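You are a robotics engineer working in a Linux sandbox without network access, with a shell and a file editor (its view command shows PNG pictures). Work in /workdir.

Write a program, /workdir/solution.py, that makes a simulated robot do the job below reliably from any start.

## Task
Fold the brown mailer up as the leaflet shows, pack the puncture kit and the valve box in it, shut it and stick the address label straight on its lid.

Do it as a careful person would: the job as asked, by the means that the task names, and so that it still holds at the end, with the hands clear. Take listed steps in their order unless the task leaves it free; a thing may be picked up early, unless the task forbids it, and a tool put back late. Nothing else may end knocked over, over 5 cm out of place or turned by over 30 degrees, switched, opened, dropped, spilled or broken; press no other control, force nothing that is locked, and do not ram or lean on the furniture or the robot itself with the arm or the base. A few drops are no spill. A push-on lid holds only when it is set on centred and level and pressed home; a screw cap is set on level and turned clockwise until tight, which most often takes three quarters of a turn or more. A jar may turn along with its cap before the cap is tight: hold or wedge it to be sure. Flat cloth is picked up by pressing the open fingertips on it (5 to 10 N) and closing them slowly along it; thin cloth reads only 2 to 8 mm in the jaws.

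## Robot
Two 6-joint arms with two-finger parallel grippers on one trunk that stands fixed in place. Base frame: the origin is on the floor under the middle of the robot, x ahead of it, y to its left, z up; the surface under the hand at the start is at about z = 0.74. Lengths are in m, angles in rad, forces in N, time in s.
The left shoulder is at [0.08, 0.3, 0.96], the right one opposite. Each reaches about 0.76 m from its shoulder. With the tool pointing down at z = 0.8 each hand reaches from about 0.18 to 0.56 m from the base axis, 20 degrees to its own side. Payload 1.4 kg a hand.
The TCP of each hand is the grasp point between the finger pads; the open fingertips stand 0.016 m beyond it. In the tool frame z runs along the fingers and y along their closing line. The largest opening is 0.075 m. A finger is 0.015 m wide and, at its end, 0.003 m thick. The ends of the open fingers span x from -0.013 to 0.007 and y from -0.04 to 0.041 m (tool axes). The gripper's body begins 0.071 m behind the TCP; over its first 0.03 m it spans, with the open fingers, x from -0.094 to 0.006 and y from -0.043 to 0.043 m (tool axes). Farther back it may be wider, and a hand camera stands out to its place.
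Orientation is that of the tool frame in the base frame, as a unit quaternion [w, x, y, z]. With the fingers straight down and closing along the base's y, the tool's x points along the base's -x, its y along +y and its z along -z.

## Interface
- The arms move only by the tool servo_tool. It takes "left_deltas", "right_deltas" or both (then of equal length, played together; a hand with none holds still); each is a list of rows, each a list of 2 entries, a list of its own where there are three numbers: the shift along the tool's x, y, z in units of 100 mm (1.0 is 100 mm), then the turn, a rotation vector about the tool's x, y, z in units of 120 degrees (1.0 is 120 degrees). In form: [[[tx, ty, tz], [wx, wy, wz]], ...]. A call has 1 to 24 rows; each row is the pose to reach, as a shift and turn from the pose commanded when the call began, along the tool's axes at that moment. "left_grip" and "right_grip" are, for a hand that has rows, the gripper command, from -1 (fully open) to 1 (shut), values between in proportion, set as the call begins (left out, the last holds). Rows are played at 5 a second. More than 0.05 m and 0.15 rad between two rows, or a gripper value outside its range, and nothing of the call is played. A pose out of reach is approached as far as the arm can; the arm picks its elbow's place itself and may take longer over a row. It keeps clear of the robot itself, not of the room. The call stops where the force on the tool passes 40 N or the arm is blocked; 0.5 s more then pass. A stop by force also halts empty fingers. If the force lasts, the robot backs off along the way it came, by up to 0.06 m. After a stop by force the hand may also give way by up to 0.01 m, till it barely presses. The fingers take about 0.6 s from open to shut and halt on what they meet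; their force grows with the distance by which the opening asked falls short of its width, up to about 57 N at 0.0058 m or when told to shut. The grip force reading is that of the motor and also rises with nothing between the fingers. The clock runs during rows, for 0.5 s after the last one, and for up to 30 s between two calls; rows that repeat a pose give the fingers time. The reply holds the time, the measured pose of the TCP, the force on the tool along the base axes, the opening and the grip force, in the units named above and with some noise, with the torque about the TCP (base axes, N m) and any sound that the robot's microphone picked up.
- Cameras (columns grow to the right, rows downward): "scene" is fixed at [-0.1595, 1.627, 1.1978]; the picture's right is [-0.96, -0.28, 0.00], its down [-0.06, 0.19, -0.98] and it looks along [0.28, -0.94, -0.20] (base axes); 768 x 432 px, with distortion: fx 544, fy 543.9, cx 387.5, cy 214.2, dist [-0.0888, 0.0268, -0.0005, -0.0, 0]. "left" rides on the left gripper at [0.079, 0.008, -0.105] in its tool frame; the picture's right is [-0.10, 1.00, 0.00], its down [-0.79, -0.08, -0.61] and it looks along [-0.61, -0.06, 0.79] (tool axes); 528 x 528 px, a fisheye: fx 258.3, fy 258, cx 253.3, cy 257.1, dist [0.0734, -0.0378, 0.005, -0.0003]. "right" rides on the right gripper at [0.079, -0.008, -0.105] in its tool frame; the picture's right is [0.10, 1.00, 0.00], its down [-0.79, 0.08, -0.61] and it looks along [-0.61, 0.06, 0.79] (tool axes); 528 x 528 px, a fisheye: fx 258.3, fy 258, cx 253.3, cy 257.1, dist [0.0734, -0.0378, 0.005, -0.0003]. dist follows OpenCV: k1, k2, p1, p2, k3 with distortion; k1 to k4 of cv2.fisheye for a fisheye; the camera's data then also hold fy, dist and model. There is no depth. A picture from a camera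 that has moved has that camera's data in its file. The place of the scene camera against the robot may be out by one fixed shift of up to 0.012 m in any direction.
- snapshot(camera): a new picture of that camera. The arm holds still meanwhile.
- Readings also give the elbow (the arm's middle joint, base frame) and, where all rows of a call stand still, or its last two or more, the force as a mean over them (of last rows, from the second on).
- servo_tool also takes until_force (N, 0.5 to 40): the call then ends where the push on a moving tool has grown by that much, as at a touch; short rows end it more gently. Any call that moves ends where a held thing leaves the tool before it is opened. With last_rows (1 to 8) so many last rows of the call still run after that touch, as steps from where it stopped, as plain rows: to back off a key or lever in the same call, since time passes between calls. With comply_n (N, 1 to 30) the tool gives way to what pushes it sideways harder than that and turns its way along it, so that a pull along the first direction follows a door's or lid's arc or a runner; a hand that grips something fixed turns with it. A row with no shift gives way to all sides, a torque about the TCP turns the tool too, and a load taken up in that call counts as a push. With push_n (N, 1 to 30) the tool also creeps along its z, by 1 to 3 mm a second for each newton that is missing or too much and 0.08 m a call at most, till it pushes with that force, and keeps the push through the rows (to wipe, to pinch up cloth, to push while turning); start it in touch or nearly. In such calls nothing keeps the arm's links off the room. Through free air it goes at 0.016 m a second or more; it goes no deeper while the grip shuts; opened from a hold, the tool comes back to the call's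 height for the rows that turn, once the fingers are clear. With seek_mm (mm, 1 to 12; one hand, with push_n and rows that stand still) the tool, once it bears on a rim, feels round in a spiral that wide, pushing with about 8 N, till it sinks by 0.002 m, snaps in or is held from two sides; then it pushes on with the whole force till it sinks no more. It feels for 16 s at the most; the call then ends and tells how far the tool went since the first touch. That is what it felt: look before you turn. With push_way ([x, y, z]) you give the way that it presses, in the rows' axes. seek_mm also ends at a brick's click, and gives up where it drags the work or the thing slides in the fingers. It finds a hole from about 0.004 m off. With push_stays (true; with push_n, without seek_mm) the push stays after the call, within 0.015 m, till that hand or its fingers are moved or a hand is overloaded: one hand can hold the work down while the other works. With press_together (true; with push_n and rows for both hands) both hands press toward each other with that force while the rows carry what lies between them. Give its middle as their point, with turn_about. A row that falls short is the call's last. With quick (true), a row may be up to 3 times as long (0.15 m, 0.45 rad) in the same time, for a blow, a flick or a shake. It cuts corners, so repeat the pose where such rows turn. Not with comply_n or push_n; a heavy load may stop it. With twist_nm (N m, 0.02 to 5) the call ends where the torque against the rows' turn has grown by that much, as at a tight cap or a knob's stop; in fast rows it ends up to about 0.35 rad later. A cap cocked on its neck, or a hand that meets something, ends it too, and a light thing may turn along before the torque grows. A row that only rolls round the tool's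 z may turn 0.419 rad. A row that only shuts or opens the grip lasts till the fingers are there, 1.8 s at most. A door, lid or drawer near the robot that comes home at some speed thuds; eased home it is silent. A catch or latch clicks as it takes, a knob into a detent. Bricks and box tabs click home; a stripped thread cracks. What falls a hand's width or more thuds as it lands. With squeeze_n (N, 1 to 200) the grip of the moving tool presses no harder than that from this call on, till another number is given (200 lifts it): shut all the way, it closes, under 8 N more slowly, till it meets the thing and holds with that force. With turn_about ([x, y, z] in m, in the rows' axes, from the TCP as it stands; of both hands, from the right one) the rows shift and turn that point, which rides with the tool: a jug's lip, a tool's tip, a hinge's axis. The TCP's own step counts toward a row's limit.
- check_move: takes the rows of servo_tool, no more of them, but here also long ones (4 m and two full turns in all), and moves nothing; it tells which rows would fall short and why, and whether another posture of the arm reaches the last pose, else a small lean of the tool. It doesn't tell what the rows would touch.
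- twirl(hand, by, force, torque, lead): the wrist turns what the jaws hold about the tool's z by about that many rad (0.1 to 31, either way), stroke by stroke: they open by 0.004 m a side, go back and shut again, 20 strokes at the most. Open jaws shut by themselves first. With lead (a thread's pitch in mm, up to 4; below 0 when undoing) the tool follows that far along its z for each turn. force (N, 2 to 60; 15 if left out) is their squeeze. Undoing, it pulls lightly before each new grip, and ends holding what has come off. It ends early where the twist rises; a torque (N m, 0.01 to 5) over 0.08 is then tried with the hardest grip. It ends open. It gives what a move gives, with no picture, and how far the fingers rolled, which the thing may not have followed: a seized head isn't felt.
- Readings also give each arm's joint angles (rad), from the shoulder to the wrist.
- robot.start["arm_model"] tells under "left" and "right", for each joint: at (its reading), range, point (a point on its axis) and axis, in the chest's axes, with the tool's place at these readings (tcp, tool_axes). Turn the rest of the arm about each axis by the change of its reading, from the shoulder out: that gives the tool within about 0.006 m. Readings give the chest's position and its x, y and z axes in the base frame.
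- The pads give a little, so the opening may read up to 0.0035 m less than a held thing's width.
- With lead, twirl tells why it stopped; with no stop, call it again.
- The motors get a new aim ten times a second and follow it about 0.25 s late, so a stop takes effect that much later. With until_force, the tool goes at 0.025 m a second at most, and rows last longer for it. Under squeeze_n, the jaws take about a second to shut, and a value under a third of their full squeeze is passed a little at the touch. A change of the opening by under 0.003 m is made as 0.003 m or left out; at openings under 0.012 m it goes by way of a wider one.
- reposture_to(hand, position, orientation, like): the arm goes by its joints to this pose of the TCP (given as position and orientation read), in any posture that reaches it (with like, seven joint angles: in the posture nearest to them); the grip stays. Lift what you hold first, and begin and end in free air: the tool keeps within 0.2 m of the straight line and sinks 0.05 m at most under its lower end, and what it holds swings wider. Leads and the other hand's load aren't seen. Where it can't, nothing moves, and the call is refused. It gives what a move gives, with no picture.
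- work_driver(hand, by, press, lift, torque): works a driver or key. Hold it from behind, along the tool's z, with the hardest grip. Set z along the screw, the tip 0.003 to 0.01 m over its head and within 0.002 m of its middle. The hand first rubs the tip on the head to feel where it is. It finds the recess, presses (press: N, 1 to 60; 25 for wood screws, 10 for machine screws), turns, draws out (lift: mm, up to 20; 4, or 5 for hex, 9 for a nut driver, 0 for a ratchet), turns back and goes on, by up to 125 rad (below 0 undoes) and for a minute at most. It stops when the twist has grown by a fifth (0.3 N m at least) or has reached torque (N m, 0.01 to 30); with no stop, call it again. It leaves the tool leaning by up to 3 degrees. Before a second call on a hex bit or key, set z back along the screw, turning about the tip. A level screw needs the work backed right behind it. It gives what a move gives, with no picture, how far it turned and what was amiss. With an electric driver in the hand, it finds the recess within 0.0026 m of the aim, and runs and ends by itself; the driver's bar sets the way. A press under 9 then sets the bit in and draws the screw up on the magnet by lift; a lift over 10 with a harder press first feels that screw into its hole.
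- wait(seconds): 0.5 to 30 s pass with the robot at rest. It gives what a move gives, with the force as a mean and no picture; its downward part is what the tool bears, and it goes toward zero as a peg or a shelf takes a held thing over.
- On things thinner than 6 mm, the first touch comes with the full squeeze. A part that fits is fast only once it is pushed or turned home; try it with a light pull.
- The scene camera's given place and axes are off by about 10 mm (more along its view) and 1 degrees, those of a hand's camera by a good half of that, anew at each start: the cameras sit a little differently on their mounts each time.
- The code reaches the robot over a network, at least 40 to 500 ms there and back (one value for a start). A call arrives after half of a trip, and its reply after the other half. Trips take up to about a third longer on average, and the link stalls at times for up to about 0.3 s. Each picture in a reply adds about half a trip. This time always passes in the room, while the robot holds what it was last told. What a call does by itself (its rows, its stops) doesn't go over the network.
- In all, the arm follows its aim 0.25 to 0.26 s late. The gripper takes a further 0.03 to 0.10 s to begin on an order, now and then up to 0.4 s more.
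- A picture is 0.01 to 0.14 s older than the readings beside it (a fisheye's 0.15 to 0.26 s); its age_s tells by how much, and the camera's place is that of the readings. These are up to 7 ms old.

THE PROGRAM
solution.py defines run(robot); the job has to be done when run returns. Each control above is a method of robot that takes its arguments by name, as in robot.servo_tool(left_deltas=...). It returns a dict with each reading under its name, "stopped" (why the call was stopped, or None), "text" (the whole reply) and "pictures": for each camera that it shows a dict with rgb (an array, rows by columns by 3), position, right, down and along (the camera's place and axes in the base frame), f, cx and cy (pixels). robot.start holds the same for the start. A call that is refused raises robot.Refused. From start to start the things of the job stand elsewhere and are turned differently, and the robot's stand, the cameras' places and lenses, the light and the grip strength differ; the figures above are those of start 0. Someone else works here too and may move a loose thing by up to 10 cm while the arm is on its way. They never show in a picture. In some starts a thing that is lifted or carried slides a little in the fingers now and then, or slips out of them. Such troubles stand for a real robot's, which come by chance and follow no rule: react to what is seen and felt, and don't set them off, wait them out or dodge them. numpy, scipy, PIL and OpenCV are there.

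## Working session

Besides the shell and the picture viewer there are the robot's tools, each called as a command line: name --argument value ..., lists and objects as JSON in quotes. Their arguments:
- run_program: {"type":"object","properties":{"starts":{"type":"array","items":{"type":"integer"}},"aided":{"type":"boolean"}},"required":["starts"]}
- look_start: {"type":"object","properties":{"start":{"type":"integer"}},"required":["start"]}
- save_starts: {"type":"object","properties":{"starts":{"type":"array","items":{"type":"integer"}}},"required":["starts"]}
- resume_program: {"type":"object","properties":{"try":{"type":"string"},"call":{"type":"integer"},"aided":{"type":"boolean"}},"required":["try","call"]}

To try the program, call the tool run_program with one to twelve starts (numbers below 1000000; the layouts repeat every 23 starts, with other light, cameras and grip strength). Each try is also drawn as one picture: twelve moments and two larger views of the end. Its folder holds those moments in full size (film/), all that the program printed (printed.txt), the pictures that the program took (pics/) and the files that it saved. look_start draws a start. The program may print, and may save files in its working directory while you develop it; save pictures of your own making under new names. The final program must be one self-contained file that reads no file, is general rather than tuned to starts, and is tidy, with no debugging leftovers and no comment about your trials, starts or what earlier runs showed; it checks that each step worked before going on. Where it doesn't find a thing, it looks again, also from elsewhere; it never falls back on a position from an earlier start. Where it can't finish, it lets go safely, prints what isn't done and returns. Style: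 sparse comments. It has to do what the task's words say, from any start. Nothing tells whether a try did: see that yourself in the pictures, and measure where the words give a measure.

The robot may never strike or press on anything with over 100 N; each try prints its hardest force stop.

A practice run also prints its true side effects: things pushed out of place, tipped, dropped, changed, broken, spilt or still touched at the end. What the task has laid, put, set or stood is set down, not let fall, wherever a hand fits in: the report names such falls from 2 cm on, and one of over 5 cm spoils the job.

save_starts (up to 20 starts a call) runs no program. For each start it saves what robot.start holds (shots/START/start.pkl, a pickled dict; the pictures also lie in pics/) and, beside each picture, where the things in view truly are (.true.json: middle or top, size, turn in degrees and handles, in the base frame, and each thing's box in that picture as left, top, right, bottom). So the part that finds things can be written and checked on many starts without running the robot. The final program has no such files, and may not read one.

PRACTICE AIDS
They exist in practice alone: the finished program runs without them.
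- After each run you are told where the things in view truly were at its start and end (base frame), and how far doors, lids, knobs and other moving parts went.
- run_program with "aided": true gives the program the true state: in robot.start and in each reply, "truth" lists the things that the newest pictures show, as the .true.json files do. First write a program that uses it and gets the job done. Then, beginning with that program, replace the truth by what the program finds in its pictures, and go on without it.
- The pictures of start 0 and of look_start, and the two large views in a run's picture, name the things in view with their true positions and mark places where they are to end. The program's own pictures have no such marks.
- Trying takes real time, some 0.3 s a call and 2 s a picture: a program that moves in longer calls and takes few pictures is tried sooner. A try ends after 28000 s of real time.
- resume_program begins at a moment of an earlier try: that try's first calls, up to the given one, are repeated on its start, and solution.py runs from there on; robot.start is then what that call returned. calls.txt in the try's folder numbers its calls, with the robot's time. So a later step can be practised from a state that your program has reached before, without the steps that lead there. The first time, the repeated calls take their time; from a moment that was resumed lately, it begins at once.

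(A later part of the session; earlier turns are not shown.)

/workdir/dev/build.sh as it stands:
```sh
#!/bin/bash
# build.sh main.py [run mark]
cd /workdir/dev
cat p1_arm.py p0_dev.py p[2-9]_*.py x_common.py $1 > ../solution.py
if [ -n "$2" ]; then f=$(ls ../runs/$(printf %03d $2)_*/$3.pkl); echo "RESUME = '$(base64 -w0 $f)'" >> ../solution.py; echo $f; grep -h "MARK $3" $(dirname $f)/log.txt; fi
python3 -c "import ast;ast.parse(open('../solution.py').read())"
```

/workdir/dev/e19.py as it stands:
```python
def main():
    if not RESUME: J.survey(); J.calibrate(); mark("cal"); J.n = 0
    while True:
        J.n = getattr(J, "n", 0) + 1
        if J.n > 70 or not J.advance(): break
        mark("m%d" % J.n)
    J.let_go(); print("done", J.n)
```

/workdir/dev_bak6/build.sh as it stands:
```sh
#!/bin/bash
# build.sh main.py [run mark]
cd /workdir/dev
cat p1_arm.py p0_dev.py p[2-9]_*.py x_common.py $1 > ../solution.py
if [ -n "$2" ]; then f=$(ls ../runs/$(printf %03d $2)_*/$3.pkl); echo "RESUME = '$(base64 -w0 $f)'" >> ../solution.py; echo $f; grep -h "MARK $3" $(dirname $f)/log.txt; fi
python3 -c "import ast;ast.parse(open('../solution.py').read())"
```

```bash
cd /workdir/dev && cat p6_survey.py && cat lg.sh pics.py && ./build.sh e19.py
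```

```text
# ---------------------------------------------------------------- finding things

CELL = 0.004
MAP = np.stack(np.meshgrid(np.arange(0.1, 0.9, CELL), np.arange(-0.68, 0.68, CELL), [0.0], indexing="ij"), -1)[:, :, 0]
BOXES = {"puncture kit": ((0.095, 0.05, 0.016), 1), "valve box": ((0.085, 0.045, 0.016), -1)}
FEEDER = 0.075


def mosaic(views, images, z):
    """What the views' images show at the level z, cell by cell; masked where none does."""
    layers = []
    for view, image in zip(views, images):
        pixels = view.project(MAP + z * UP)
        layers.append(np.ma.array(view.sample(image, pixels), mask=~view.inside(pixels)))
    return np.ma.median(np.ma.stack(layers), 0)


def rectangle(width, depth, y=0.0):
    return vec((1, -1), (1, 1), (-1, 1), (-1, -1)) * (width / 2, depth / 2) + (0, y)


def stamp(outlines, yaw, size):
    """Outlines turned by yaw, as cells round the middle of a square."""
    cells = np.zeros((2 * size + 1,) * 2, np.uint8)
    for outline in outlines:
        cv2.fillConvexPoly(cells, np.int32(16 * ((outline @ rz(-yaw)[:2, :2])[:, ::-1] / CELL + size)), 1, shift=4)
    return cells


def search(image, inner, outer, yaws, allowed=True):
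    """For each yaw, best first: by how much the image is higher inside the inner outlines than in the rest of the outer, and where."""
    size, found = int(norm(np.vstack(outer)).max() / CELL) + 1, []
    for yaw in rad(yaws):
        inside = stamp(inner, yaw, size)
        ring = stamp(outer, yaw, size) & (1 - inside)
        score = cv2.filter2D(np.float32(image), -1, np.float32(inside / inside.sum() - ring / ring.sum()), borderType=cv2.BORDER_CONSTANT)
        k = np.unravel_index(np.where(allowed, score, -np.inf).argmax(), score.shape)
        found.append((score[k], np.r_[MAP[k][:2], yaw]))
    return sorted(found, key=lambda hit: -hit[0])


def blank_poses(views):
    """The likeliest poses of the flat blank."""
    wider = [outline + 0.03 * np.sign(outline - outline.mean(0)) for outline in OUTLINES]
    votes = [cv2.resize(view.votes, view.clear.shape) for view in views]
    poses = []
    for score, pose in search(mosaic(views, votes, TABLE).filled(0), OUTLINES, wider, np.arange(-180, 180, 5)):
        if all(travel(pose, other) > 0.06 for other in poses):
            log("  blank", score)  # DEV
            poses.append(pose)
    return poses[:4]


def box_colour(view, name):
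    return np.clip(BOXES[name][1] * view.red, 0, 0.35)


def find_box(views, name, table):
    """The box from the view that shows it best; glare may leave no more of its colour than an outline."""
    size, best = BOXES[name][0], (0, None)
    for view in views:
        colour = box_colour(view, name)
        pixels = np.argwhere(colour > 0.12)[:, ::-1]
        points = view.on_level(pixels, TABLE + size[2] / 2)
        keep = view.inside(pixels) & (table.distance(points) < 0.02)
        pixels, points, mask = pixels[keep], points[keep], np.zeros(colour.shape, np.uint8)
        mask[pixels[:, 1], pixels[:, 0]] = 1
        parts = cv2.connectedComponents(cv2.dilate(mask, np.ones((5, 5))))[1][pixels[:, 1], pixels[:, 0]]
        for part in np.flatnonzero(np.bincount(parts) > 40):
            centre, sides, angle = cv2.minAreaRect(np.float32(points[parts == part, :2]))
            if 0.7 * size[0] < max(sides) < 1.7 * size[0] and 0.6 * size[1] < min(sides) < 2 * size[1]:
                block = Block(*centre, rad(angle + 90 * (sides[1] > sides[0])), size)
                share = block.trace(view, colour, 0.05, (10, 6, 4, 3))
                merit = (share - 0.5) / norm(block.centre - view.p) ** 2
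                if merit > best[0]:
                    best = merit, block
    log("  box", name, best[0])  # DEV
    return best[1]


def find_label(views, table):
    glow = mosaic(views, [view.glow - np.median(view.glow) for view in views], TABLE + FEEDER).filled(0)
    score, pose = search(glow, [rectangle(0.076, 0.114)], [rectangle(0.116, 0.114, 0.026)], np.arange(-165, -14, 5),
                         table.distance(MAP + TABLE * UP) < 0.03)[0]
    log("  label", score)  # DEV
    return Block(*pose, (0.076, 0.114, 0), TABLE + FEEDER) if score > 0.45 else None


def biggest(cells):
    _, parts, stats, _ = cv2.connectedComponentsWithStats(np.uint8(cells), connectivity=4)
    return (parts == 1 + stats[1:, cv2.CC_STAT_AREA].argmax()) if len(stats) > 1 else parts > 0


def find_table(views, shape):
    """The table, and the leaflet that stands on it."""
    apart_from = card_distance(shape, MAP + TABLE * UP)
    colour = [np.maximum(view.card / 4, np.abs(view.red) - 0.05) for view in views]
    grey = (mosaic(views, colour, TABLE).filled(1) < 0.04) & (MAP[..., 0] > 0.15)
    top = biggest(cv2.morphologyEx(np.uint8(grey), cv2.MORPH_OPEN, np.ones((9, 9))) | (apart_from < 0.012))
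    points = MAP[top & grey]

    def bounds(yaw, points, share):
        return np.percentile((points @ rz(yaw))[:, :2], (share, 100 - share), 0)

    def block(yaw, low, high, height, floor):
        return Block(*rz(yaw)[:2, :2] @ (low + high) / 2, yaw, (*high - low, height), floor)

    yaw = min(rad(np.arange(-30, 31)), key=lambda yaw: np.diff(bounds(yaw, points, 0.5), axis=0).prod())
    table = block(yaw, *bounds(yaw, points, 0.5), 0, TABLE)
    hidden = biggest(cv2.morphologyEx(np.uint8(~top & (table.distance(MAP + TABLE * UP) < MM)), cv2.MORPH_OPEN, np.ones((17, 17))))
    if not hidden.any():
        return table, None
    points = MAP[hidden]

    def foot_at(yaw):
        depth = points @ rz(yaw)[:, 0]
        return points[depth < depth.min() + 0.025]

    yaw = max(rad(np.arange(-40, 41, 2)), key=lambda yaw: len(foot_at(yaw)))
    low, high = bounds(yaw, foot_at(yaw), 0)
    return table, block(yaw, low, high + (0.15, 0), 0.28, TABLE)
#!/bin/bash
# lg.sh [from-pattern] [max lines]
d=$(ls -d /workdir/runs/* | sort | tail -1); [ -n "$3" ] && d=$(ls -d /workdir/runs/$3*)
awk -v p="${1:-.}" '$0 ~ p {f=1} f' $d/log.txt | grep -v "^ *route\| snap [a-z]* $" | cut -c1-190 | sed 's/  */ /g' | head -${2:-80}
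# pics.py run cam [crop x0,y0,x1,y1|-] [first] [last] [cols] [width]
import sys,glob,cv2,numpy as np,os
a=sys.argv[1:]+[None]*7
d=sorted(glob.glob('/workdir/runs/*'))[-1] if a[0]=='-' else glob.glob(f'/workdir/runs/{int(a[0]):03d}_*')[0]
fs=[f for f in sorted(glob.glob(d+'/pics/*.png'),key=lambda f:int(os.path.basename(f).split('_')[0])) if any(c in f for c in a[1].split(','))]
fs=fs[int(a[3] or 0):int(a[4]) if a[4] not in (None,'-') else None]; cols=int(a[5] or 5); W=int(a[6] or 310); ims=[]
for f in fs:
    im=cv2.imread(f)
    if 'scene' not in f: im=im[::-1,::-1]
    if a[2] not in (None,'-'): x0,y0,x1,y1=map(int,a[2].split(',')); im=im[y0:y1,x0:x1]
    im=cv2.resize(im,(W,W*im.shape[0]//im.shape[1]),interpolation=cv2.INTER_CUBIC if W>im.shape[1] else cv2.INTER_AREA); cv2.putText(im,os.path.basename(f)[:-4],(3,14),0,0.45,(0,255,255),1); ims.append(im)
while len(ims)%cols: ims.append(ims[0]*0)
cv2.imwrite('/workdir/tmp/'+os.environ.get('O','a')+'.png',np.vstack([np.hstack(ims[i:i+cols]) for i in range(0,len(ims),cols)])); print(d,len(fs))
```

run_program --starts '[0,3,5,8]' --aided true

```text
start 0: the program crashed; ended at 1568 s after 515 calls; force stops 0; side effects: spares box is still touched; picture: runs/062_start0/film.png
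truly, at the start (base frame, m): brown mailer middle [0.346, 0.094, 0.741], turned -104.0 degrees; puncture kit middle [0.233, 0.359, 0.748], turned 91.0 degrees; brown mailer inside top [0.35, 0.093, 0.743], turned -104.0 degrees; valve box middle [0.433, 0.349, 0.748], turned -11.0 degrees; address label middle [0.428, -0.119, 0.815], turned -107.0 degrees; brown mailer right wall top middle [0.31, -0.044, 0.741], turned to 0.0 degrees (shut 90.0, open 0.0); brown mailer right outer wall middle [0.318, -0.014, 0.741], turned to 0.0 degrees (shut 90.0, open 0.0); brown mailer right front ear middle [0.234, 0.012, 0.741], turned to -0.0 degrees (shut 90.0, open 0.0); brown mailer right inner wall middle [0.303, -0.073, 0.741], turned to 0.0 degrees (shut 90.0, open 0.0); brown mailer left inner wall middle [0.389, 0.26, 0.741], turned to 0.0 degrees (shut 90.0, open 0.0); brown mailer left wall top middle [0.381, 0.231, 0.741], turned to 0.0 degrees (shut 90.0, open 0.0); brown mailer left front ear middle [0.288, 0.219, 0.741], turned to -0.0 degrees (shut 90.0, open 0.0); brown mailer left outer wall middle [0.374, 0.201, 0.741], turned to 0.0 degrees (shut 90.0, open 0.0); brown mailer right back ear middle [0.404, -0.032, 0.741], turned to 0.0 degrees (shut 90.0, open 0.0); brown mailer front wall middle [0.26, 0.116, 0.741], turned to 0.0 degrees (shut 90.0, open 0.0); brown mailer left back ear middle [0.458, 0.175, 0.741], turned to 0.0 degrees (shut 90.0, open 0.0)
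truly, at the end (base frame, m): brown mailer middle [0.343, 0.097, 0.742], turned -106.0 degrees; puncture kit middle [0.379, 0.501, 0.748], turned -152.0 degrees; brown mailer inside top [0.347, 0.096, 0.743], turned -106.0 degrees; valve box middle [0.496, 0.448, 0.748], turned 17.0 degrees; address label middle [0.428, -0.119, 0.815], turned -107.0 degrees; brown mailer left front ear middle [0.287, 0.223, 0.745], turned to 0.0 degrees (shut 90.0, open 0.0); brown mailer front wall middle [0.258, 0.12, 0.745], turned to 7.4 degrees (shut 90.0, open 0.0); brown mailer left outer wall middle [0.373, 0.204, 0.742], turned to 0.0 degrees (shut 90.0, open 0.0); brown mailer left wall top middle [0.381, 0.233, 0.742], turned to -0.0 degrees (shut 90.0, open 0.0); brown mailer left inner wall middle [0.389, 0.263, 0.742], turned to -0.0 degrees (shut 90.0, open 0.0); brown mailer right front ear middle [0.23, 0.017, 0.745], turned to 0.0 degrees (shut 90.0, open 0.0); brown mailer left back ear middle [0.456, 0.176, 0.742], turned to 0.1 degrees (shut 90.0, open 0.0); brown mailer back wall middle [0.429, 0.073, 0.741], turned to -0.0 degrees (shut 90.0, open 0.0); brown mailer right outer wall middle [0.313, -0.01, 0.742], turned to 0.0 degrees (shut 90.0, open 0.0); brown mailer right wall top middle [0.305, -0.04, 0.742], turned to -0.0 degrees (shut 90.0, open 0.0); brown mailer right back ear middle [0.399, -0.03, 0.742], turned to 0.0 degrees (shut 90.0, open 0.0)
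truly, parts that move: brown mailer right wall top turns from 90 (shut) to 0 (open) degrees: 0 at the start, 0 to 0 on the way, -0 at the end; brown mailer right outer wall turns from 90 (shut) to 0 (open) degrees: 0 at the start, 0 to 0.1 on the way, 0 at the end; brown mailer right front ear turns from 90 (shut) to 0 (open) degrees: -0 at the start, -0 to -0 on the way, 0 at the end; brown mailer right inner wall turns from 90 (shut) to 0 (open) degrees: 0 at the start, 0 to 0 on the way, -0 at the end; brown mailer left inner wall turns from 90 (shut) to 0 (open) degrees: 0 at the start, 0 to 0 on the way, -0 at the end; brown mailer left wall top turns from 90 (shut) to 0 (open) degrees: 0 at the start, 0 to 0 on the way, -0 at the end; brown mailer left front ear turns from 90 (shut) to 0 (open) degrees: -0 at the start, -0 to -0 on the way, 0 at the end; brown mailer left outer wall turns from 90 (shut) to 0 (open) degrees: 0 at the start, 0 to 0 on the way, 0 at the end
ng again: snag out of reach
trying again: snag out of reach
trying again: snag out of reach
trying again: snag out of reach
trying again: snag out of reach
Traceback (most recent call last):
  File "solution.py", line 2578, in advance
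    self.perform(steps[0])
    ~~~~~~~~~~~~^^^^^^^^^^
  File "solution.py", line 2465, in perform
    step.perform(self, *plan[2:])
    ~~~~~~~~~~~~^^^^^^^^^^^^^^^^^
  File "solution.py", line 1225, in perform
    self.do(job, arm, way, seat)
    ~~~~~~~^^^^^^^^^^^^^^^^^^^^^
  File "solution.py", line 1555, in do
    job.follow(arm, keys[1:4], 0.02)
    ~~~~~~~~~~^^^^^^^^^^^^^^^^^^^^^^
  File "solution.py", line 2263, in follow
    self.body.play({arm: path}, speed, {arm: 1 - 2 * keys[0].gap / WIDE if grip is None else grip}, **options)
    ~~~~~~~~~~~~~~^^^^^^^^^^^^^^^^^^^^^^^^^^^^^^^^^^^^^^^^^^^^^^^^^^^^^^^^^^^^^^^^^^^^^^^^^^^^^^^^^^^^^^^^^^^^
  File "solution.py", line 312, in play
    return self.send(commands, **options)
           ~~~~~~~~~^^^^^^^^^^^^^^^^^^^^^
  File "solution.py", line 331, in send
    raise Snag(stopped or "out of reach")
<run_path>.Snag: out of reach

During handling of the above exception, another exception occurred:

Traceback (most recent call last):
  File "solution.py", line 2644, in run
    try: main()
         ~~~~^^
  File "solution.py", line 2650, in main
    if J.n > 70 or not J.advance(): break
                       ~~~~~~~~~^^
  File "solution.py", line 2582, in advance
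    self.let_go()
    ~~~~~~~~~~~^^
  File "solution.py", line 2564, in let_go
    self.unclasp(arm, arm.gap / MM + 14 if arm.grip > 0.9 and arm.gap > MM or arm.cargo is not None else arm.gap / MM)
    ~~~~~~~~~~~~^^^^^^^^^^^^^^^^^^^^^^^^^^^^^^^^^^^^^^^^^^^^^^^^^^^^^^^^^^^^^^^^^^^^^^^^^^^^^^^^^^^^^^^^^^^^^^^^^^^^^^
  File "solution.py", line 2279, in unclasp
    self.body.play({arm: [(*arm.aim, arm.push)]}, grips={arm: 1 - 2 * gap * MM / WIDE}, rest=3, squeeze_n=200)
    ~~~~~~~~~~~~~~^^^^^^^^^^^^^^^^^^^^^^^^^^^^^^^^^^^^^^^^^^^^^^^^^^^^^^^^^^^^^^^^^^^^^^^^^^^^^^^^^^^^^^^^^^^^
  File "solution.py", line 312, in play
    return self.send(commands, **options)
           ~~~~~~~~~^^^^^^^^^^^^^^^^^^^^^
  File "solution.py", line 331, in send
    raise Snag(stopped or "out of reach")
<run_path>.Snag: out of reach

start 3: the program crashed; ended at 492 s after 213 calls; force stops 0; side effects: spares box left side is still touched; picture: runs/062_start3/film.png
truly, at the start (base frame, m): brown mailer middle [0.555, -0.011, 0.741], turned 70.0 degrees; puncture kit middle [0.244, 0.245, 0.748], turned 178.0 degrees; brown mailer inside top [0.551, -0.01, 0.743], turned 70.0 degrees; valve box middle [0.474, 0.223, 0.748], turned -49.0 degrees; address label middle [0.249, -0.425, 0.815], turned -81.0 degrees; brown mailer tuck flap middle [0.311, 0.078, 0.741], turned to -0.0 degrees (shut 90.0, open 0.0); brown mailer left lid wing middle [0.356, -0.036, 0.741], turned to 0.0 degrees (shut 90.0, open 0.0); brown mailer left back ear middle [0.436, -0.081, 0.741], turned to 0.0 degrees (shut 90.0, open 0.0); brown mailer lid middle [0.389, 0.05, 0.741], turned to -0.0 degrees (shut 90.0, open 0.0); brown mailer right lid wing middle [0.42, 0.137, 0.741],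 turned to 0.0 degrees (shut 90.0, open 0.0); brown mailer left inner wall middle [0.496, -0.173, 0.741], turned to 0.0 degrees (shut 90.0, open 0.0); brown mailer left wall top middle [0.506, -0.144, 0.741], turned to 0.0 degrees (shut 90.0, open 0.0); brown mailer left outer wall middle [0.517, -0.115, 0.741], turned to 0.0 degrees (shut 90.0, open 0.0); brown mailer back wall middle [0.471, 0.02, 0.741], turned to -0.0 degrees (shut 90.0, open 0.0); label feeder middle [0.274, -0.422, 0.777], turned -81.0 degrees; brown mailer right back ear middle [0.51, 0.12, 0.741], turned to 0.0 degrees (shut 90.0, open 0.0)
truly, at the end (base frame, m): brown mailer middle [0.494, 0.042, 0.742], turned 22.0 degrees; puncture kit middle [0.456, 0.401, 0.748], turned -168.0 degrees; brown mailer inside top [0.493, 0.046, 0.743], turned 22.0 degrees; valve box middle [0.377, 0.472, 0.748], turned 25.0 degrees; address label middle [0.249, -0.425, 0.815], turned -81.0 degrees; brown mailer left outer wall middle [0.392, 0.0, 0.741], turned to -0.0 degrees (shut 90.0, open 0.0); brown mailer left wall top middle [0.363, -0.012, 0.741], turned to 0.1 degrees (shut 90.0, open 0.0); brown mailer left inner wall middle [0.335, -0.024, 0.742], turned to -0.0 degrees (shut 90.0, open 0.0); brown mailer left front ear middle [0.42, -0.06, 0.767], turned to -0.7 degrees (shut 90.0, open 0.0); brown mailer right lid wing middle [0.519, 0.224, 0.805], turned to 0.1 degrees (shut 90.0, open 0.0); brown mailer left back ear middle [0.363, 0.078, 0.756], turned to 0.1 degrees (shut 90.0, open 0.0); brown mailer tuck flap middle [0.407, 0.253, 0.85], turned to 0.0 degrees (shut 90.0, open 0.0); brown mailer lid middle [0.434, 0.188, 0.804], turned to 0.2 degrees (shut 90.0, open 0.0); brown mailer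 front wall middle [0.519, -0.019, 0.768], turned to 81.1 degrees (shut 90.0, open 0.0); brown mailer right back ear middle [0.561, 0.16, 0.756], turned to 0.0 degrees (shut 90.0, open 0.0); brown mailer back wall middle [0.462, 0.12, 0.757], turned to 33.0 degrees (shut 90.0, open 0.0)
truly, parts that move: brown mailer tuck flap turns from 90 (shut) to 0 (open) degrees: -0 at the start, -0 to 0.1 on the way, 0 at the end; brown mailer left lid wing turns from 90 (shut) to 0 (open) degrees: 0 at the start, 0 to 0.1 on the way, 0.1 at the end; brown mailer left back ear turns from 90 (shut) to 0 (open) degrees: 0 at the start, 0 to 0.1 on the way, 0.1 at the end; brown mailer lid turns from 90 (shut) to 0 (open) degrees: -0 at the start, -0 to 0.5 on the way, 0.2 at the end; brown mailer right lid wing turns from 90 (shut) to 0 (open) degrees: 0 at the start, 0 to 0.1 on the way, 0.1 at the end; brown mailer left inner wall turns from 90 (shut) to 0 (open) degrees: 0 at the start, 0 to 0 on the way, -0 at the end; brown mailer left wall top turns from 90 (shut) to 0 (open) degrees: 0 at the start, 0 to 0.1 on the way, 0.1 at the end; brown mailer left outer wall turns from 90 (shut) to 0 (open) degrees: 0 at the start, 0 to 0.7 on the way, -0 at the end
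trying again: moved mailer
Traceback (most recent call last):
  File "solution.py", line 2578, in advance
    self.perform(steps[0])
    ~~~~~~~~~~~~^^^^^^^^^^
  File "solution.py", line 2465, in perform
    step.perform(self, *plan[2:])
    ~~~~~~~~~~~~^^^^^^^^^^^^^^^^^
  File "solution.py", line 1225, in perform
    self.do(job, arm, way, seat)
    ~~~~~~~^^^^^^^^^^^^^^^^^^^^^
  File "solution.py", line 1678, in do
    job.approach(arm, outside)
    ~~~~~~~~~~~~^^^^^^^^^^^^^^
  File "solution.py", line 2288, in approach
    view = self.look(arm)
  File "solution.py", line 2255, in look
    raise Moved("mailer")
<run_path>.Moved: mailer

During handling of the above exception, another exception occurred:

Traceback (most recent call last):
  File "solution.py", line 2644, in run
    try: main()
         ~~~~^^
  File "solution.py", line 2650, in main
    if J.n > 70 or not J.advance(): break
                       ~~~~~~~~~^^
  File "solution.py", line 2582, in advance
    self.let_go()
    ~~~~~~~~~~~^^
  File "solution.py", line 2564, in let_go
    self.unclasp(arm, arm.gap / MM + 14 if arm.grip > 0.9 and arm.gap > MM or arm.cargo is not None else arm.gap / MM)
    ~~~~~~~~~~~~^^^^^^^^^^^^^^^^^^^^^^^^^^^^^^^^^^^^^^^^^^^^^^^^^^^^^^^^^^^^^^^^^^^^^^^^^^^^^^^^^^^^^^^^^^^^^^^^^^^^^^
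  File "solution.py", line 2279, in unclasp
    self.body.play({arm: [(*arm.aim, arm.push)]}, grips={arm: 1 - 2 * gap * MM / WIDE}, rest=3, squeeze_n=200)
    ~~~~~~~~~~~~~~^^^^^^^^^^^^^^^^^^^^^^^^^^^^^^^^^^^^^^^^^^^^^^^^^^^^^^^^^^^^^^^^^^^^^^^^^^^^^^^^^^^^^^^^^^^^
  File "solution.py", line 312, in play
    return self.send(commands, **options)
           ~~~~~~~~~^^^^^^^^^^^^^^^^^^^^^
  File "solution.py", line 322, in send
    self.take(self.robot.servo_tool(**call))
              ~~~~~~~~~~~~~~~~~~~~~^^^^^^^^
  File "solution.py", line 422, in call
    r = getattr(s.robot, name)(**kw); CALLS[0] += 1; s.note(r)
Refused: row 1 steps farther than a row can; nothing moved

start 5: the program crashed; ended at 1592 s after 654 calls; force stops 0; side effects: none; picture: runs/062_start5/film.png
truly, at the start (base frame, m): brown mailer middle [0.301, 0.09, 0.741], turned -167.0 degrees; puncture kit middle [0.268, 0.28, 0.748], turned 99.0 degrees; brown mailer inside top [0.302, 0.086, 0.743], turned -167.0 degrees; valve box middle [0.468, 0.365, 0.748], turned 43.0 degrees; address label middle [0.409, -0.286, 0.815], turned -63.0 degrees; brown mailer right back ear middle [0.217, -0.02, 0.741], turned to 0.0 degrees (shut 90.0, open 0.0); brown mailer front wall middle [0.281, 0.177, 0.741], turned to 0.0 degrees (shut 90.0, open 0.0); brown mailer back wall middle [0.321, 0.003, 0.741], turned to -0.0 degrees (shut 90.0, open 0.0); brown mailer left front ear middle [0.386, 0.2, 0.741], turned to -0.0 degrees (shut 90.0, open 0.0); brown mailer right lid wing middle [0.252, -0.104, 0.741], turned to 0.0 degrees (shut 90.0, open 0.0); brown mailer lid middle [0.341, -0.082, 0.741], turned to -0.0 degrees (shut 90.0, open 0.0); brown mailer right outer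 wall middle [0.193, 0.065, 0.741], turned to 0.0 degrees (shut 90.0, open 0.0); brown mailer left outer wall middle [0.409, 0.116, 0.741], turned to 0.0 degrees (shut 90.0, open 0.0); brown mailer right wall top middle [0.163, 0.058, 0.741], turned to -0.0 degrees (shut 90.0, open 0.0); brown mailer left wall top middle [0.439, 0.123, 0.741], turned to 0.0 degrees (shut 90.0, open 0.0); brown mailer right inner wall middle [0.133, 0.051, 0.741], turned to -0.0 degrees (shut 90.0, open 0.0)
truly, at the end (base frame, m): brown mailer middle [0.245, -0.23, 0.741], turned -97.0 degrees; puncture kit middle [0.387, 0.496, 0.748], turned -152.0 degrees; brown mailer inside top [0.249, -0.23, 0.743], turned -97.0 degrees; valve box middle [0.481, 0.417, 0.748], turned 14.0 degrees; address label middle [0.409, -0.286, 0.815], turned -63.0 degrees; brown mailer right lid wing middle [0.331, -0.333, 0.852], turned to -0.8 degrees (shut 90.0, open 0.0); brown mailer tuck flap middle [0.367, -0.244, 0.93], turned to 0.0 degrees (shut 90.0, open 0.0); brown mailer right inner wall middle [0.23, -0.358, 0.811], turned to 29.9 degrees (shut 90.0, open 0.0); brown mailer lid middle [0.341, -0.241, 0.851], turned to -1.5 degrees (shut 90.0, open 0.0); brown mailer right wall top middle [0.23, -0.355, 0.781], turned to 16.4 degrees (shut 90.0, open 0.0); brown mailer right back ear middle [0.278, -0.315, 0.775], turned to 87.8 degrees (shut 90.0, open 0.0); brown mailer right front ear middle [0.191, -0.31, 0.774], turned to 76.3 degrees (shut 90.0, open 0.0); brown mailer right outer wall middle [0.233, -0.333, 0.76], turned to 41.4 degrees (shut 90.0, open 0.0); brown mailer back wall middle [0.314, -0.238, 0.768], turned to 73.1 degrees (shut 90.0, open 0.0); brown mailer left lid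 wing middle [0.352, -0.15, 0.853], turned to 0.1 degrees (shut 90.0, open 0.0); brown mailer front wall middle [0.176, -0.222, 0.767], turned to 73.1 degrees (shut 90.0, open 0.0)
truly, parts that move: brown mailer right back ear turns from 90 (shut) to 0 (open) degrees: 0 at the start, -17.5 to 151.3 on the way, 87.8 at the end; brown mailer front wall turns from 90 (shut) to 0 (open) degrees: 0 at the start, 0 to 135.2 on the way, 73.1 at the end; brown mailer back wall turns from 90 (shut) to 0 (open) degrees: -0 at the start, -0 to 143.9 on the way, 73.1 at the end; brown mailer left front ear turns from 90 (shut) to 0 (open) degrees: -0 at the start, -1.9 to 151.1 on the way, 45.2 at the end; brown mailer right lid wing turns from 90 (shut) to 0 (open) degrees: 0 at the start, -1.4 to 1.8 on the way, -0.8 at the end; brown mailer lid turns from 90 (shut) to 0 (open) degrees: -0 at the start, -7 to 2.3 on the way, -1.5 at the end; brown mailer right outer wall turns from 90 (shut) to 0 (open) degrees: 0 at the start, 0 to 90.5 on the way, 41.4 at the end; brown mailer left outer wall turns from 90 (shut) to 0 (open) degrees: 0 at the start, 0 to 6.9 on the way, 6.9 at the end
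trying again: moved puncture kit
trying again: snag the left hand can't reach [0.5 0.1 0.7]
trying again: snag the left hand can't reach [0.5 0.1 0.7]
trying again: snag the left hand can't reach [0.5 0.1 0.7]
trying again: snag the left hand can't reach [0.5 0.1 0.7]
trying again: snag the left hand can't reach [0.5 0.1 0.7]
Traceback (most recent call last):
  File "solution.py", line 2644, in run
    try: main()
         ~~~~^^
  File "solution.py", line 2650, in main
    if J.n > 70 or not J.advance(): break
                       ~~~~~~~~~^^
  File "solution.py", line 2578, in advance
    self.perform(steps[0])
    ~~~~~~~~~~~~^^^^^^^^^^
  File "solution.py", line 2463, in perform
    raise GiveUp(f"the step '{type(step).__name__.lower()} {step.name}' doesn't come off")
<run_path>.GiveUp: the step 'seat top_r' doesn't come off

start 8: the program crashed; ended at 518 s after 200 calls; force stops 0; side effects: spares box flap is still touched; picture: runs/062_start8/film.png
truly, at the start (base frame, m): brown mailer middle [0.364, 0.071, 0.741], turned -108.0 degrees; puncture kit middle [0.308, 0.434, 0.748], turned -42.0 degrees; brown mailer inside top [0.368, 0.07, 0.743], turned -108.0 degrees; valve box middle [0.32, 0.325, 0.748], turned -172.0 degrees; address label middle [0.325, -0.232, 0.815], turned -127.0 degrees; brown mailer left front ear middle [0.313, 0.2, 0.741], turned to -0.0 degrees (shut 90.0, open 0.0); brown mailer right front ear middle [0.247, -0.003, 0.741], turned to -0.0 degrees (shut 90.0, open 0.0); brown mailer right wall top middle [0.32, -0.064, 0.741], turned to 0.0 degrees (shut 90.0, open 0.0); brown mailer right outer wall middle [0.329, -0.034, 0.741], turned to 0.0 degrees (shut 90.0, open 0.0); brown mailer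 right inner wall middle [0.311, -0.092, 0.741], turned to 0.0 degrees (shut 90.0, open 0.0); brown mailer left inner wall middle [0.417, 0.235, 0.741], turned to 0.0 degrees (shut 90.0, open 0.0); brown mailer left wall top middle [0.408, 0.206, 0.741], turned to 0.0 degrees (shut 90.0, open 0.0); brown mailer left outer wall middle [0.398, 0.177, 0.741], turned to 0.0 degrees (shut 90.0, open 0.0); brown mailer front wall middle [0.279, 0.099, 0.741], turned to 0.0 degrees (shut 90.0, open 0.0); brown mailer right back ear middle [0.414, -0.058, 0.741], turned to 0.0 degrees (shut 90.0, open 0.0); label feeder middle [0.345, -0.248, 0.777], turned -127.0 degrees
truly, at the end (base frame, m): brown mailer middle [0.293, 0.294, 0.742], turned -163.0 degrees; puncture kit middle [0.308, 0.434, 0.748], turned -42.0 degrees; brown mailer inside top [0.295, 0.29, 0.743], turned -163.0 degrees; valve box middle [0.425, 0.499, 0.748], turned -155.0 degrees; address label middle [0.325, -0.232, 0.815], turned -127.0 degrees; brown mailer left lid wing middle [0.412, 0.218, 0.849], turned to 0.0 degrees (shut 90.0, open 0.0); brown mailer tuck flap middle [0.333, 0.163, 0.925], turned to 0.2 degrees (shut 90.0, open 0.0); brown mailer lid middle [0.324, 0.192, 0.847], turned to 2.5 degrees (shut 90.0, open 0.0); brown mailer left back ear middle [0.417, 0.255, 0.765], turned to 0.0 degrees (shut 90.0, open 0.0); brown mailer right lid wing middle [0.235, 0.166, 0.849], turned to 1.3 degrees (shut 90.0, open 0.0); brown mailer back wall middle [0.314, 0.224, 0.767], turned to 65.9 degrees (shut 90.0, open 0.0); brown mailer left outer wall middle [0.4, 0.326, 0.742], turned to 0.1 degrees (shut 90.0, open 0.0); brown mailer left wall top middle [0.429, 0.335, 0.742], turned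 to 0.2 degrees (shut 90.0, open 0.0); brown mailer left inner wall middle [0.458, 0.343, 0.742], turned to -0.0 degrees (shut 90.0, open 0.0); brown mailer left front ear middle [0.377, 0.389, 0.767], turned to -0.9 degrees (shut 90.0, open 0.0); brown mailer right back ear middle [0.211, 0.194, 0.766], turned to 0.1 degrees (shut 90.0, open 0.0)
truly, parts that move: brown mailer left front ear turns from 90 (shut) to 0 (open) degrees: -0 at the start, -5.3 to -0 on the way, -0.9 at the end; brown mailer right front ear turns from 90 (shut) to 0 (open) degrees: -0 at the start, -5.3 to -0 on the way, -0.9 at the end; brown mailer right wall top turns from 90 (shut) to 0 (open) degrees: 0 at the start, 0 to 0.1 on the way, 0.1 at the end; brown mailer right outer wall turns from 90 (shut) to 0 (open) degrees: 0 at the start, -0.2 to 1.3 on the way, 0 at the end; brown mailer right inner wall turns from 90 (shut) to 0 (open) degrees: 0 at the start, 0 to 0 on the way, -0 at the end; brown mailer left inner wall turns from 90 (shut) to 0 (open) degrees: 0 at the start, 0 to 0 on the way, -0 at the end; brown mailer left wall top turns from 90 (shut) to 0 (open) degrees: 0 at the start, 0 to 0.3 on the way, 0.2 at the end; brown mailer left outer wall turns from 90 (shut) to 0 (open) degrees: 0 at the start, 0 to 1.4 on the way, 0.1 at the end
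Traceback (most recent call last):
  File "solution.py", line 2644, in run
    try: main()
         ~~~~^^
  File "solution.py", line 2650, in main
    if J.n > 70 or not J.advance(): break
                       ~~~~~~~~~^^
  File "solution.py", line 2586, in advance
    self.take_stock(before)
    ~~~~~~~~~~~~~~~^^^^^^^^
  File "solution.py", line 2548, in take_stock
    views = self.inspect(before)
  File "solution.py", line 2356, in inspect
    raise GiveUp("the mailer doesn't look as it should")
<run_path>.GiveUp: the mailer doesn't look as it should
```

```bash
cd /workdir/runs; for s in 0 3; do echo "== $s"; grep -n "PLAN\|SNAG\|SEEN\|MARK\|!!\|sight\|in hand" 062_start$s/log.txt | cut -c1-200 | sed 's/  */ /g' | head -45; done
```

```text
== 0
82:MARK cal 31
85:PLAN aside puncture kit 53 (np.float64(3.3284302547329503), (180, -15, 0))
92: sight puncture kit [ 5.9 0.1 -0.8]
102: in hand 0.0 0.0
114: sight puncture kit [ 2. 2.5 -0.4]
122: SEEN 0.98 [ 348.7 93.8 -104.7] {} off [ 2.7 -0.2] -0.7 {} clicks 0
125:MARK m1 56
126:PLAN aside valve box 20 (np.float64(26.33522104576102), (180, 30, 0))
135: sight valve box [51.2 34.8 0.4]
136:SNAG Moved valve box
147: SEEN 0.99 [ 349.7 94. -104.7] {} off [ 3.7 -0. ] -0.7 {} clicks 0
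150:MARK m2 67
151:PLAN aside valve box 20 (np.float64(26.33522104576102), (180, 30, 0))
160: sight valve box [-1.2 0.2 -0.1]
170: in hand 0.0 0.0
180: sight valve box [-3.8 -0.2 -0.1]
188: SEEN 0.98 [ 349.6 93.4 -104.6] {} off [ 3.6 -0.6] -0.6 {} clicks 0
191:MARK m3 91
192:PLAN Slide 24.6 [ 349.6 93.4 -104.6] [375. 160. -45.] 30 30
204: !! None ['right hand out of reach, approached as far as the arm can: row 4 (row 4: the arm would meet the other arm; short by 0.008 m and 0.0 rad)']
205:SNAG Snag out of reach
221: SEEN 0.97 [ 349.1 92.9 -104.6] {} off [ 3.1 -1.1] -0.6 {} clicks 0
224:MARK m4 110
225:PLAN Slide 24.6 [ 349.1 92.9 -104.6] [375. 160. -45.] 30 30
237: !! None ['right hand out of reach, approached as far as the arm can: row 4 (row 4: the arm would meet the other arm; short by 0.009 m and 0.0 rad)']
238:SNAG Snag out of reach
253: SEEN 0.97 [ 348.7 93.9 -104.7] {} off [ 2.7 -0.1] -0.7 {} clicks 0
256:MARK m5 128
257:PLAN Slide 24.6 [ 348.7 93.9 -104.7] [375. 160. -45.] 30 30
268: !! None ['right hand out of reach, approached as far as the arm can: row 4 (row 4: the arm would meet the other arm; short by 0.014 m and 0.0 rad)']
269:SNAG Snag out of reach
284: SEEN 0.97 [ 348.6 93.9 -104.8] {} off [ 2.6 -0.1] -0.8 {} clicks 0
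287:MARK m6 145
288:PLAN Slide 24.6 [ 348.6 93.9 -104.8] [375. 160. -45.] 30 30
299: !! None ['right hand out of reach, approached as far as the arm can: row 4 (row 4: the arm would meet the other arm; short by 0.017 m and 0.0 rad)']
300:SNAG Snag out of reach
315: SEEN 0.97 [ 348.7 93.8 -104.8] {} off [ 2.7 -0.2] -0.8 {} clicks 0
318:MARK m7 162
319:PLAN Slide 24.6 [ 348.7 93.8 -104.8] [375. 160. -45.] 30 30
330: !! None ['right hand out of reach, approached as far as the arm can: row 4 (row 4: the arm would meet the other arm; short by 0.019 m and 0.0 rad)']
331:SNAG Snag out of reach
346: SEEN 0.98 [ 348.6 93.1 -104.7] {} off [ 2.6 -0.9] -0.7 {} clicks 0
349:MARK m8 179
350:PLAN Prise front 25.9 left [-1, -60, 0] seat 
373: SEEN 0.98 [ 347.3 95. -104.3] {'front': 10} off [3.3 1. ] -0.3 {} clicks 0
== 3
82:MARK cal 31
86:PLAN aside valve box 64 (np.float64(26.911784884471075), (180, 30, 0))
93: sight valve box [-3.8 -0.3 -0.2]
102: in hand 0.0 0.0
114: sight valve box [-0.1 -0.3 0.5]
123: SEEN 0.98 [561.6 -12.3 70. ] {} off [ 6.6 -1.3] 0.0 {} clicks 0
126:MARK m1 56
127:PLAN aside puncture kit 35 (np.float64(10.036347502552719), (180, -15, 0))
138: sight puncture kit [-3.1 -0.9 -0.3]
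149: in hand 0.0 0.0
161: sight puncture kit [ 3.7 1.7 -0.1]
169: SEEN 0.98 [560.8 -11.8 70.1] {} off [ 5.8 -0.8] 0.1 {} clicks 0
173:MARK m2 85
174:PLAN Slide 28.2 [560.8 -11.8 70.1] [480. 40. 7.5] 34 34
207: SEEN 0.98 [498.7 43.9 22.6] {} off [ 5.7 -0.1] 0.6 {} clicks 0
210:MARK m3 104
211:PLAN Prise front 14.6 right [1, -60, 20] seat 
235: SEEN 0.95 [498.4 42.3 22.8] {'front': 9} off [ 4.4 -0.7] 0.8 {} clicks 0
239:MARK m4 122
240:PLAN Tilt back 25.1 right 0/40/45 0/40/45 0/40/45 0/40/45 seat [ 6. 99. 5.] (0, 20, -15)
288: SEEN 0.96 [500.3 42.8 22.7] {'front': 12, 'back': 32, 'rock': 32} off [10.3 -9.2] 0.7 {} clicks 0
291:MARK m5 154
292:PLAN Flatten rock 28.2 left [-44. 41. 38.] (0, 20, -30) seat 
311: SEEN 0.97 [499.3 41. 22.8] {'rock': -1} off [ 5.3 -1. ] 0.8 {} clicks 0
314:MARK m6 167
315:PLAN Front front 18.1 right 0/40/45 0/40/45 0/40/45 0/40/45 seat [-3. 30. 5.] (-120, 20, 0)
364: SEEN 0.98 [499.8 40.2 22.4] {'front': 81} off [ 5.8 -1.8] 0.4 {} clicks 0
367:MARK m7 200
368:PLAN Back back 20.0 left -60/40/-45 -60/40/-45 -60/40/-45 -60/40/-45 seat [-114. -20. 6.] (-60, 40, 30)
385:SNAG Moved mailer
```

```bash
cd /workdir/runs; sed -n 192,221p 062_start0/log.txt | cut -c1-200 | sed 's/  */ /g'; echo ...; sed -n 373,2000p 062_start0/log.txt | grep "PLAN\|SNAG\|SEEN\|!!" | cut -c1-200 | sed 's/  */ /g' | head -14; echo == 3; sed -n 367,400p 062_start3/log.txt | cut -c1-200 | sed 's/  */ /g'
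```

```text
PLAN Slide 24.6 [ 349.6 93.4 -104.6] [375. 160. -45.] 30 30
 route [0, 1] cost 0.48 tight [ 34.1 119.3]
92 r [440.2 30.8 230.5] e [ 0.7 -1.3 0.5] F [-0. 1. 1.] g 0.0/40 
 route [0, 1] cost 0.27 tight [121. 8.2]
93 l [-51.7 148.1 10. ] e [-1.7 -1.9 -3. ] F [ 0. -2. 0.] g 0.0/44 
94 l [-49.7 150.1 12.6] e [ 0.3 0.1 -0.4] F [-1. -3. 1.] g 0.0/44 
95 snap left 
 fit 0.90 [113] off [ 3.5 -0.7] -0.6 {}
96 l [-50.3 150.3 12.4] e [-0.3 0.3 -0.6] F [ 1. 5. -1.] g 0.0/44 
 route [0, 26, 1] cost 6.56 tight [119.2 11.2]
97 r [126.5 -27.8 174.2] e [193.2 13. 157.7] F [-0. 0. 0.] g 0.0/40 w[-1.1 -5.1 -9. ] 
98 r [ 58. -73.6 155.4] e [124.8 -32.9 139. ] F [ 3. 0. -1.] g 0.0/41 
 !! None ['right hand out of reach, approached as far as the arm can: row 4 (row 4: the arm would meet the other arm; short by 0.008 m and 0.0 rad)']
SNAG Snag out of reach
99 r [ 58. -73.7 155.5] e [-0.1 -0. 0.1] F [ 3. 0. -1.] g 0.0/41 
100 l [-49.8 149.8 12.4] e [ 0.2 -0.2 -0.6] F [ 1. 1. -0.] g 0.0/44 
101 l [-44.4 136.4 41.5] e [ 0.3 0.2 -3.2] F [-0. 3. -1.] g 0.0/44 
 route [0, 1] cost 0.44 tight [ 13.6 119.3]
102 l [-219.7 -136.9 230.2] e [-1. 2.2 0.2] F [-1. 2. 0.] g 0.0/43 
 route [0, 1] cost 0.48 tight [ 29.1 119.3]
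103 r [432.8 31.6 228.4] e [-6.6 -0.5 -1.6] F [-1. 0. -1.] g 0.0/41 
 route [0, 1] cost 0.47 tight [119.4 35.2]
105 r [ 94.8 64. 106.9] e [ 1.4 -0.7 -1.7] F [0. 0. 1.] g 0.0/41 
106 snap right 
 route [0, 1] cost 0.47 tight [119.3 49.1]
107 l [-152.9 -46.8 154.1] e [-25.3 -59.6 98.1] F [ 2. -4. -1.] g 0.0/44 w[ 40.4 6.8 -50.9] 
108 l [-128.5 15.5 54.2] e [-0.9 2.6 -1.8] F [ 0. -3. 1.] g 0.0/43 
109 snap left 
110 snap scene 
 SEEN 0.97 [ 349.1 92.9 -104.6] {} off [ 3.1 -1.1] -0.6 {} clicks 0
...
 SEEN 0.98 [ 347.3 95. -104.3] {'front': 10} off [3.3 1. ] -0.3 {} clicks 0
PLAN Slide 24.6 [ 347.3 95. -104.3] [375. 160. -45.] 30 30
 !! None ['right hand out of reach, approached as far as the arm can: row 4 (row 4: the arm would meet the other arm; short by 0.015 m and 0.0 rad)']
SNAG Snag out of reach
 SEEN 0.98 [ 346.6 94.5 -104.5] {} off [2.6 0.5] -0.5 {} clicks 0
PLAN Slide 24.6 [ 346.6 94.5 -104.5] [375. 160. -45.] 30 30
 !! None ['right hand out of reach, approached as far as the arm can: row 4 (row 4: the arm would meet the other arm; short by 0.017 m and 0.0 rad)']
SNAG Snag out of reach
 SEEN 0.98 [ 347.1 94.3 -104.5] {} off [3.1 0.3] -0.5 {} clicks 0
PLAN Slide 24.6 [ 347.1 94.3 -104.5] [375. 160. -45.] 30 30
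 !! None ['right hand out of reach, approached as far as the arm can: row 4 (row 4: the arm would meet the other arm; short by 0.018 m and 0.0 rad)']
SNAG Snag out of reach
 SEEN 0.98 [ 347.2 93.9 -104.4] {} off [ 3.2 -0.1] -0.4 {} clicks 0
PLAN Slide 24.6 [ 347.2 93.9 -104.4] [375. 160. -45.] 30 30
== 3
MARK m7 200
PLAN Back back 20.0 left -60/40/-45 -60/40/-45 -60/40/-45 -60/40/-45 seat [-114. -20. 6.] (-60, 40, 30)
 route [0, 1] cost 0.51 tight [ 86.1 119.3]
201 l [-98.2 366.1 231.9] e [0.3 1.4 1.9] F [ 2. -2. 1.] g 0.0/41 
 route [0, 23, 1] cost 0.36 tight [56. 9.6]
202 r [-140.5 11. 46.5] e [-26.1 30.9 30.2] F [ 2. 2. -2.] g 0.0/41 w[-47.3 25.5 64.5] 
203 r [-115.3 -18.7 14.1] e [-1. 1.3 -2.2] F [ 0. -0. 0.] g 0.0/41 
204 r [-115. -18.5 16.3] e [-0.6 1.5 -0. ] F [-1. -0. -1.] g 0.0/41 
205 snap right 
 fit 0.84 [87] off [ 6. -1.3] 0.4 {}
206 r [-113.5 -18.2 17. ] e [0.8 1.8 0.7] F [ 0. -1. -2.] g 0.0/41 
207 r [-106.4 -19.2 13.1] e [8. 0.7 6.8] F [-4. -0. 16.] g 0.0/41 w[-0.5 -2.5 -0.8] 
 route [0, 20, 1] cost 0.56 tight [119.3 7.2]
208 l [ 86.5 182.6 27.7] e [-2.8 0.1 -4. ] F [ 4. 1. -0.] g 0.0/41 
209 l [ 90. 184.2 30.9] e [ 0.7 1.6 -0.8] F [ 2. -0. -0.] g 0.0/42 
210 snap left 
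 fit 0.35 [161] off [ 6. -1.3] 0.4 {}
 fit 0.19 [141] off [-17.7 14.4] 5.5 {}
SNAG Moved mailer
211 l [119.7 150.7 31. ] e [ 0.9 1.6 -0.7] F [ 2. -0. -1.] g 0.0/41 
212 l [129. 178.6 50.7] e [2.5 1.1 0.1] F [ 0. 0. -1.] g 0.0/42 
```

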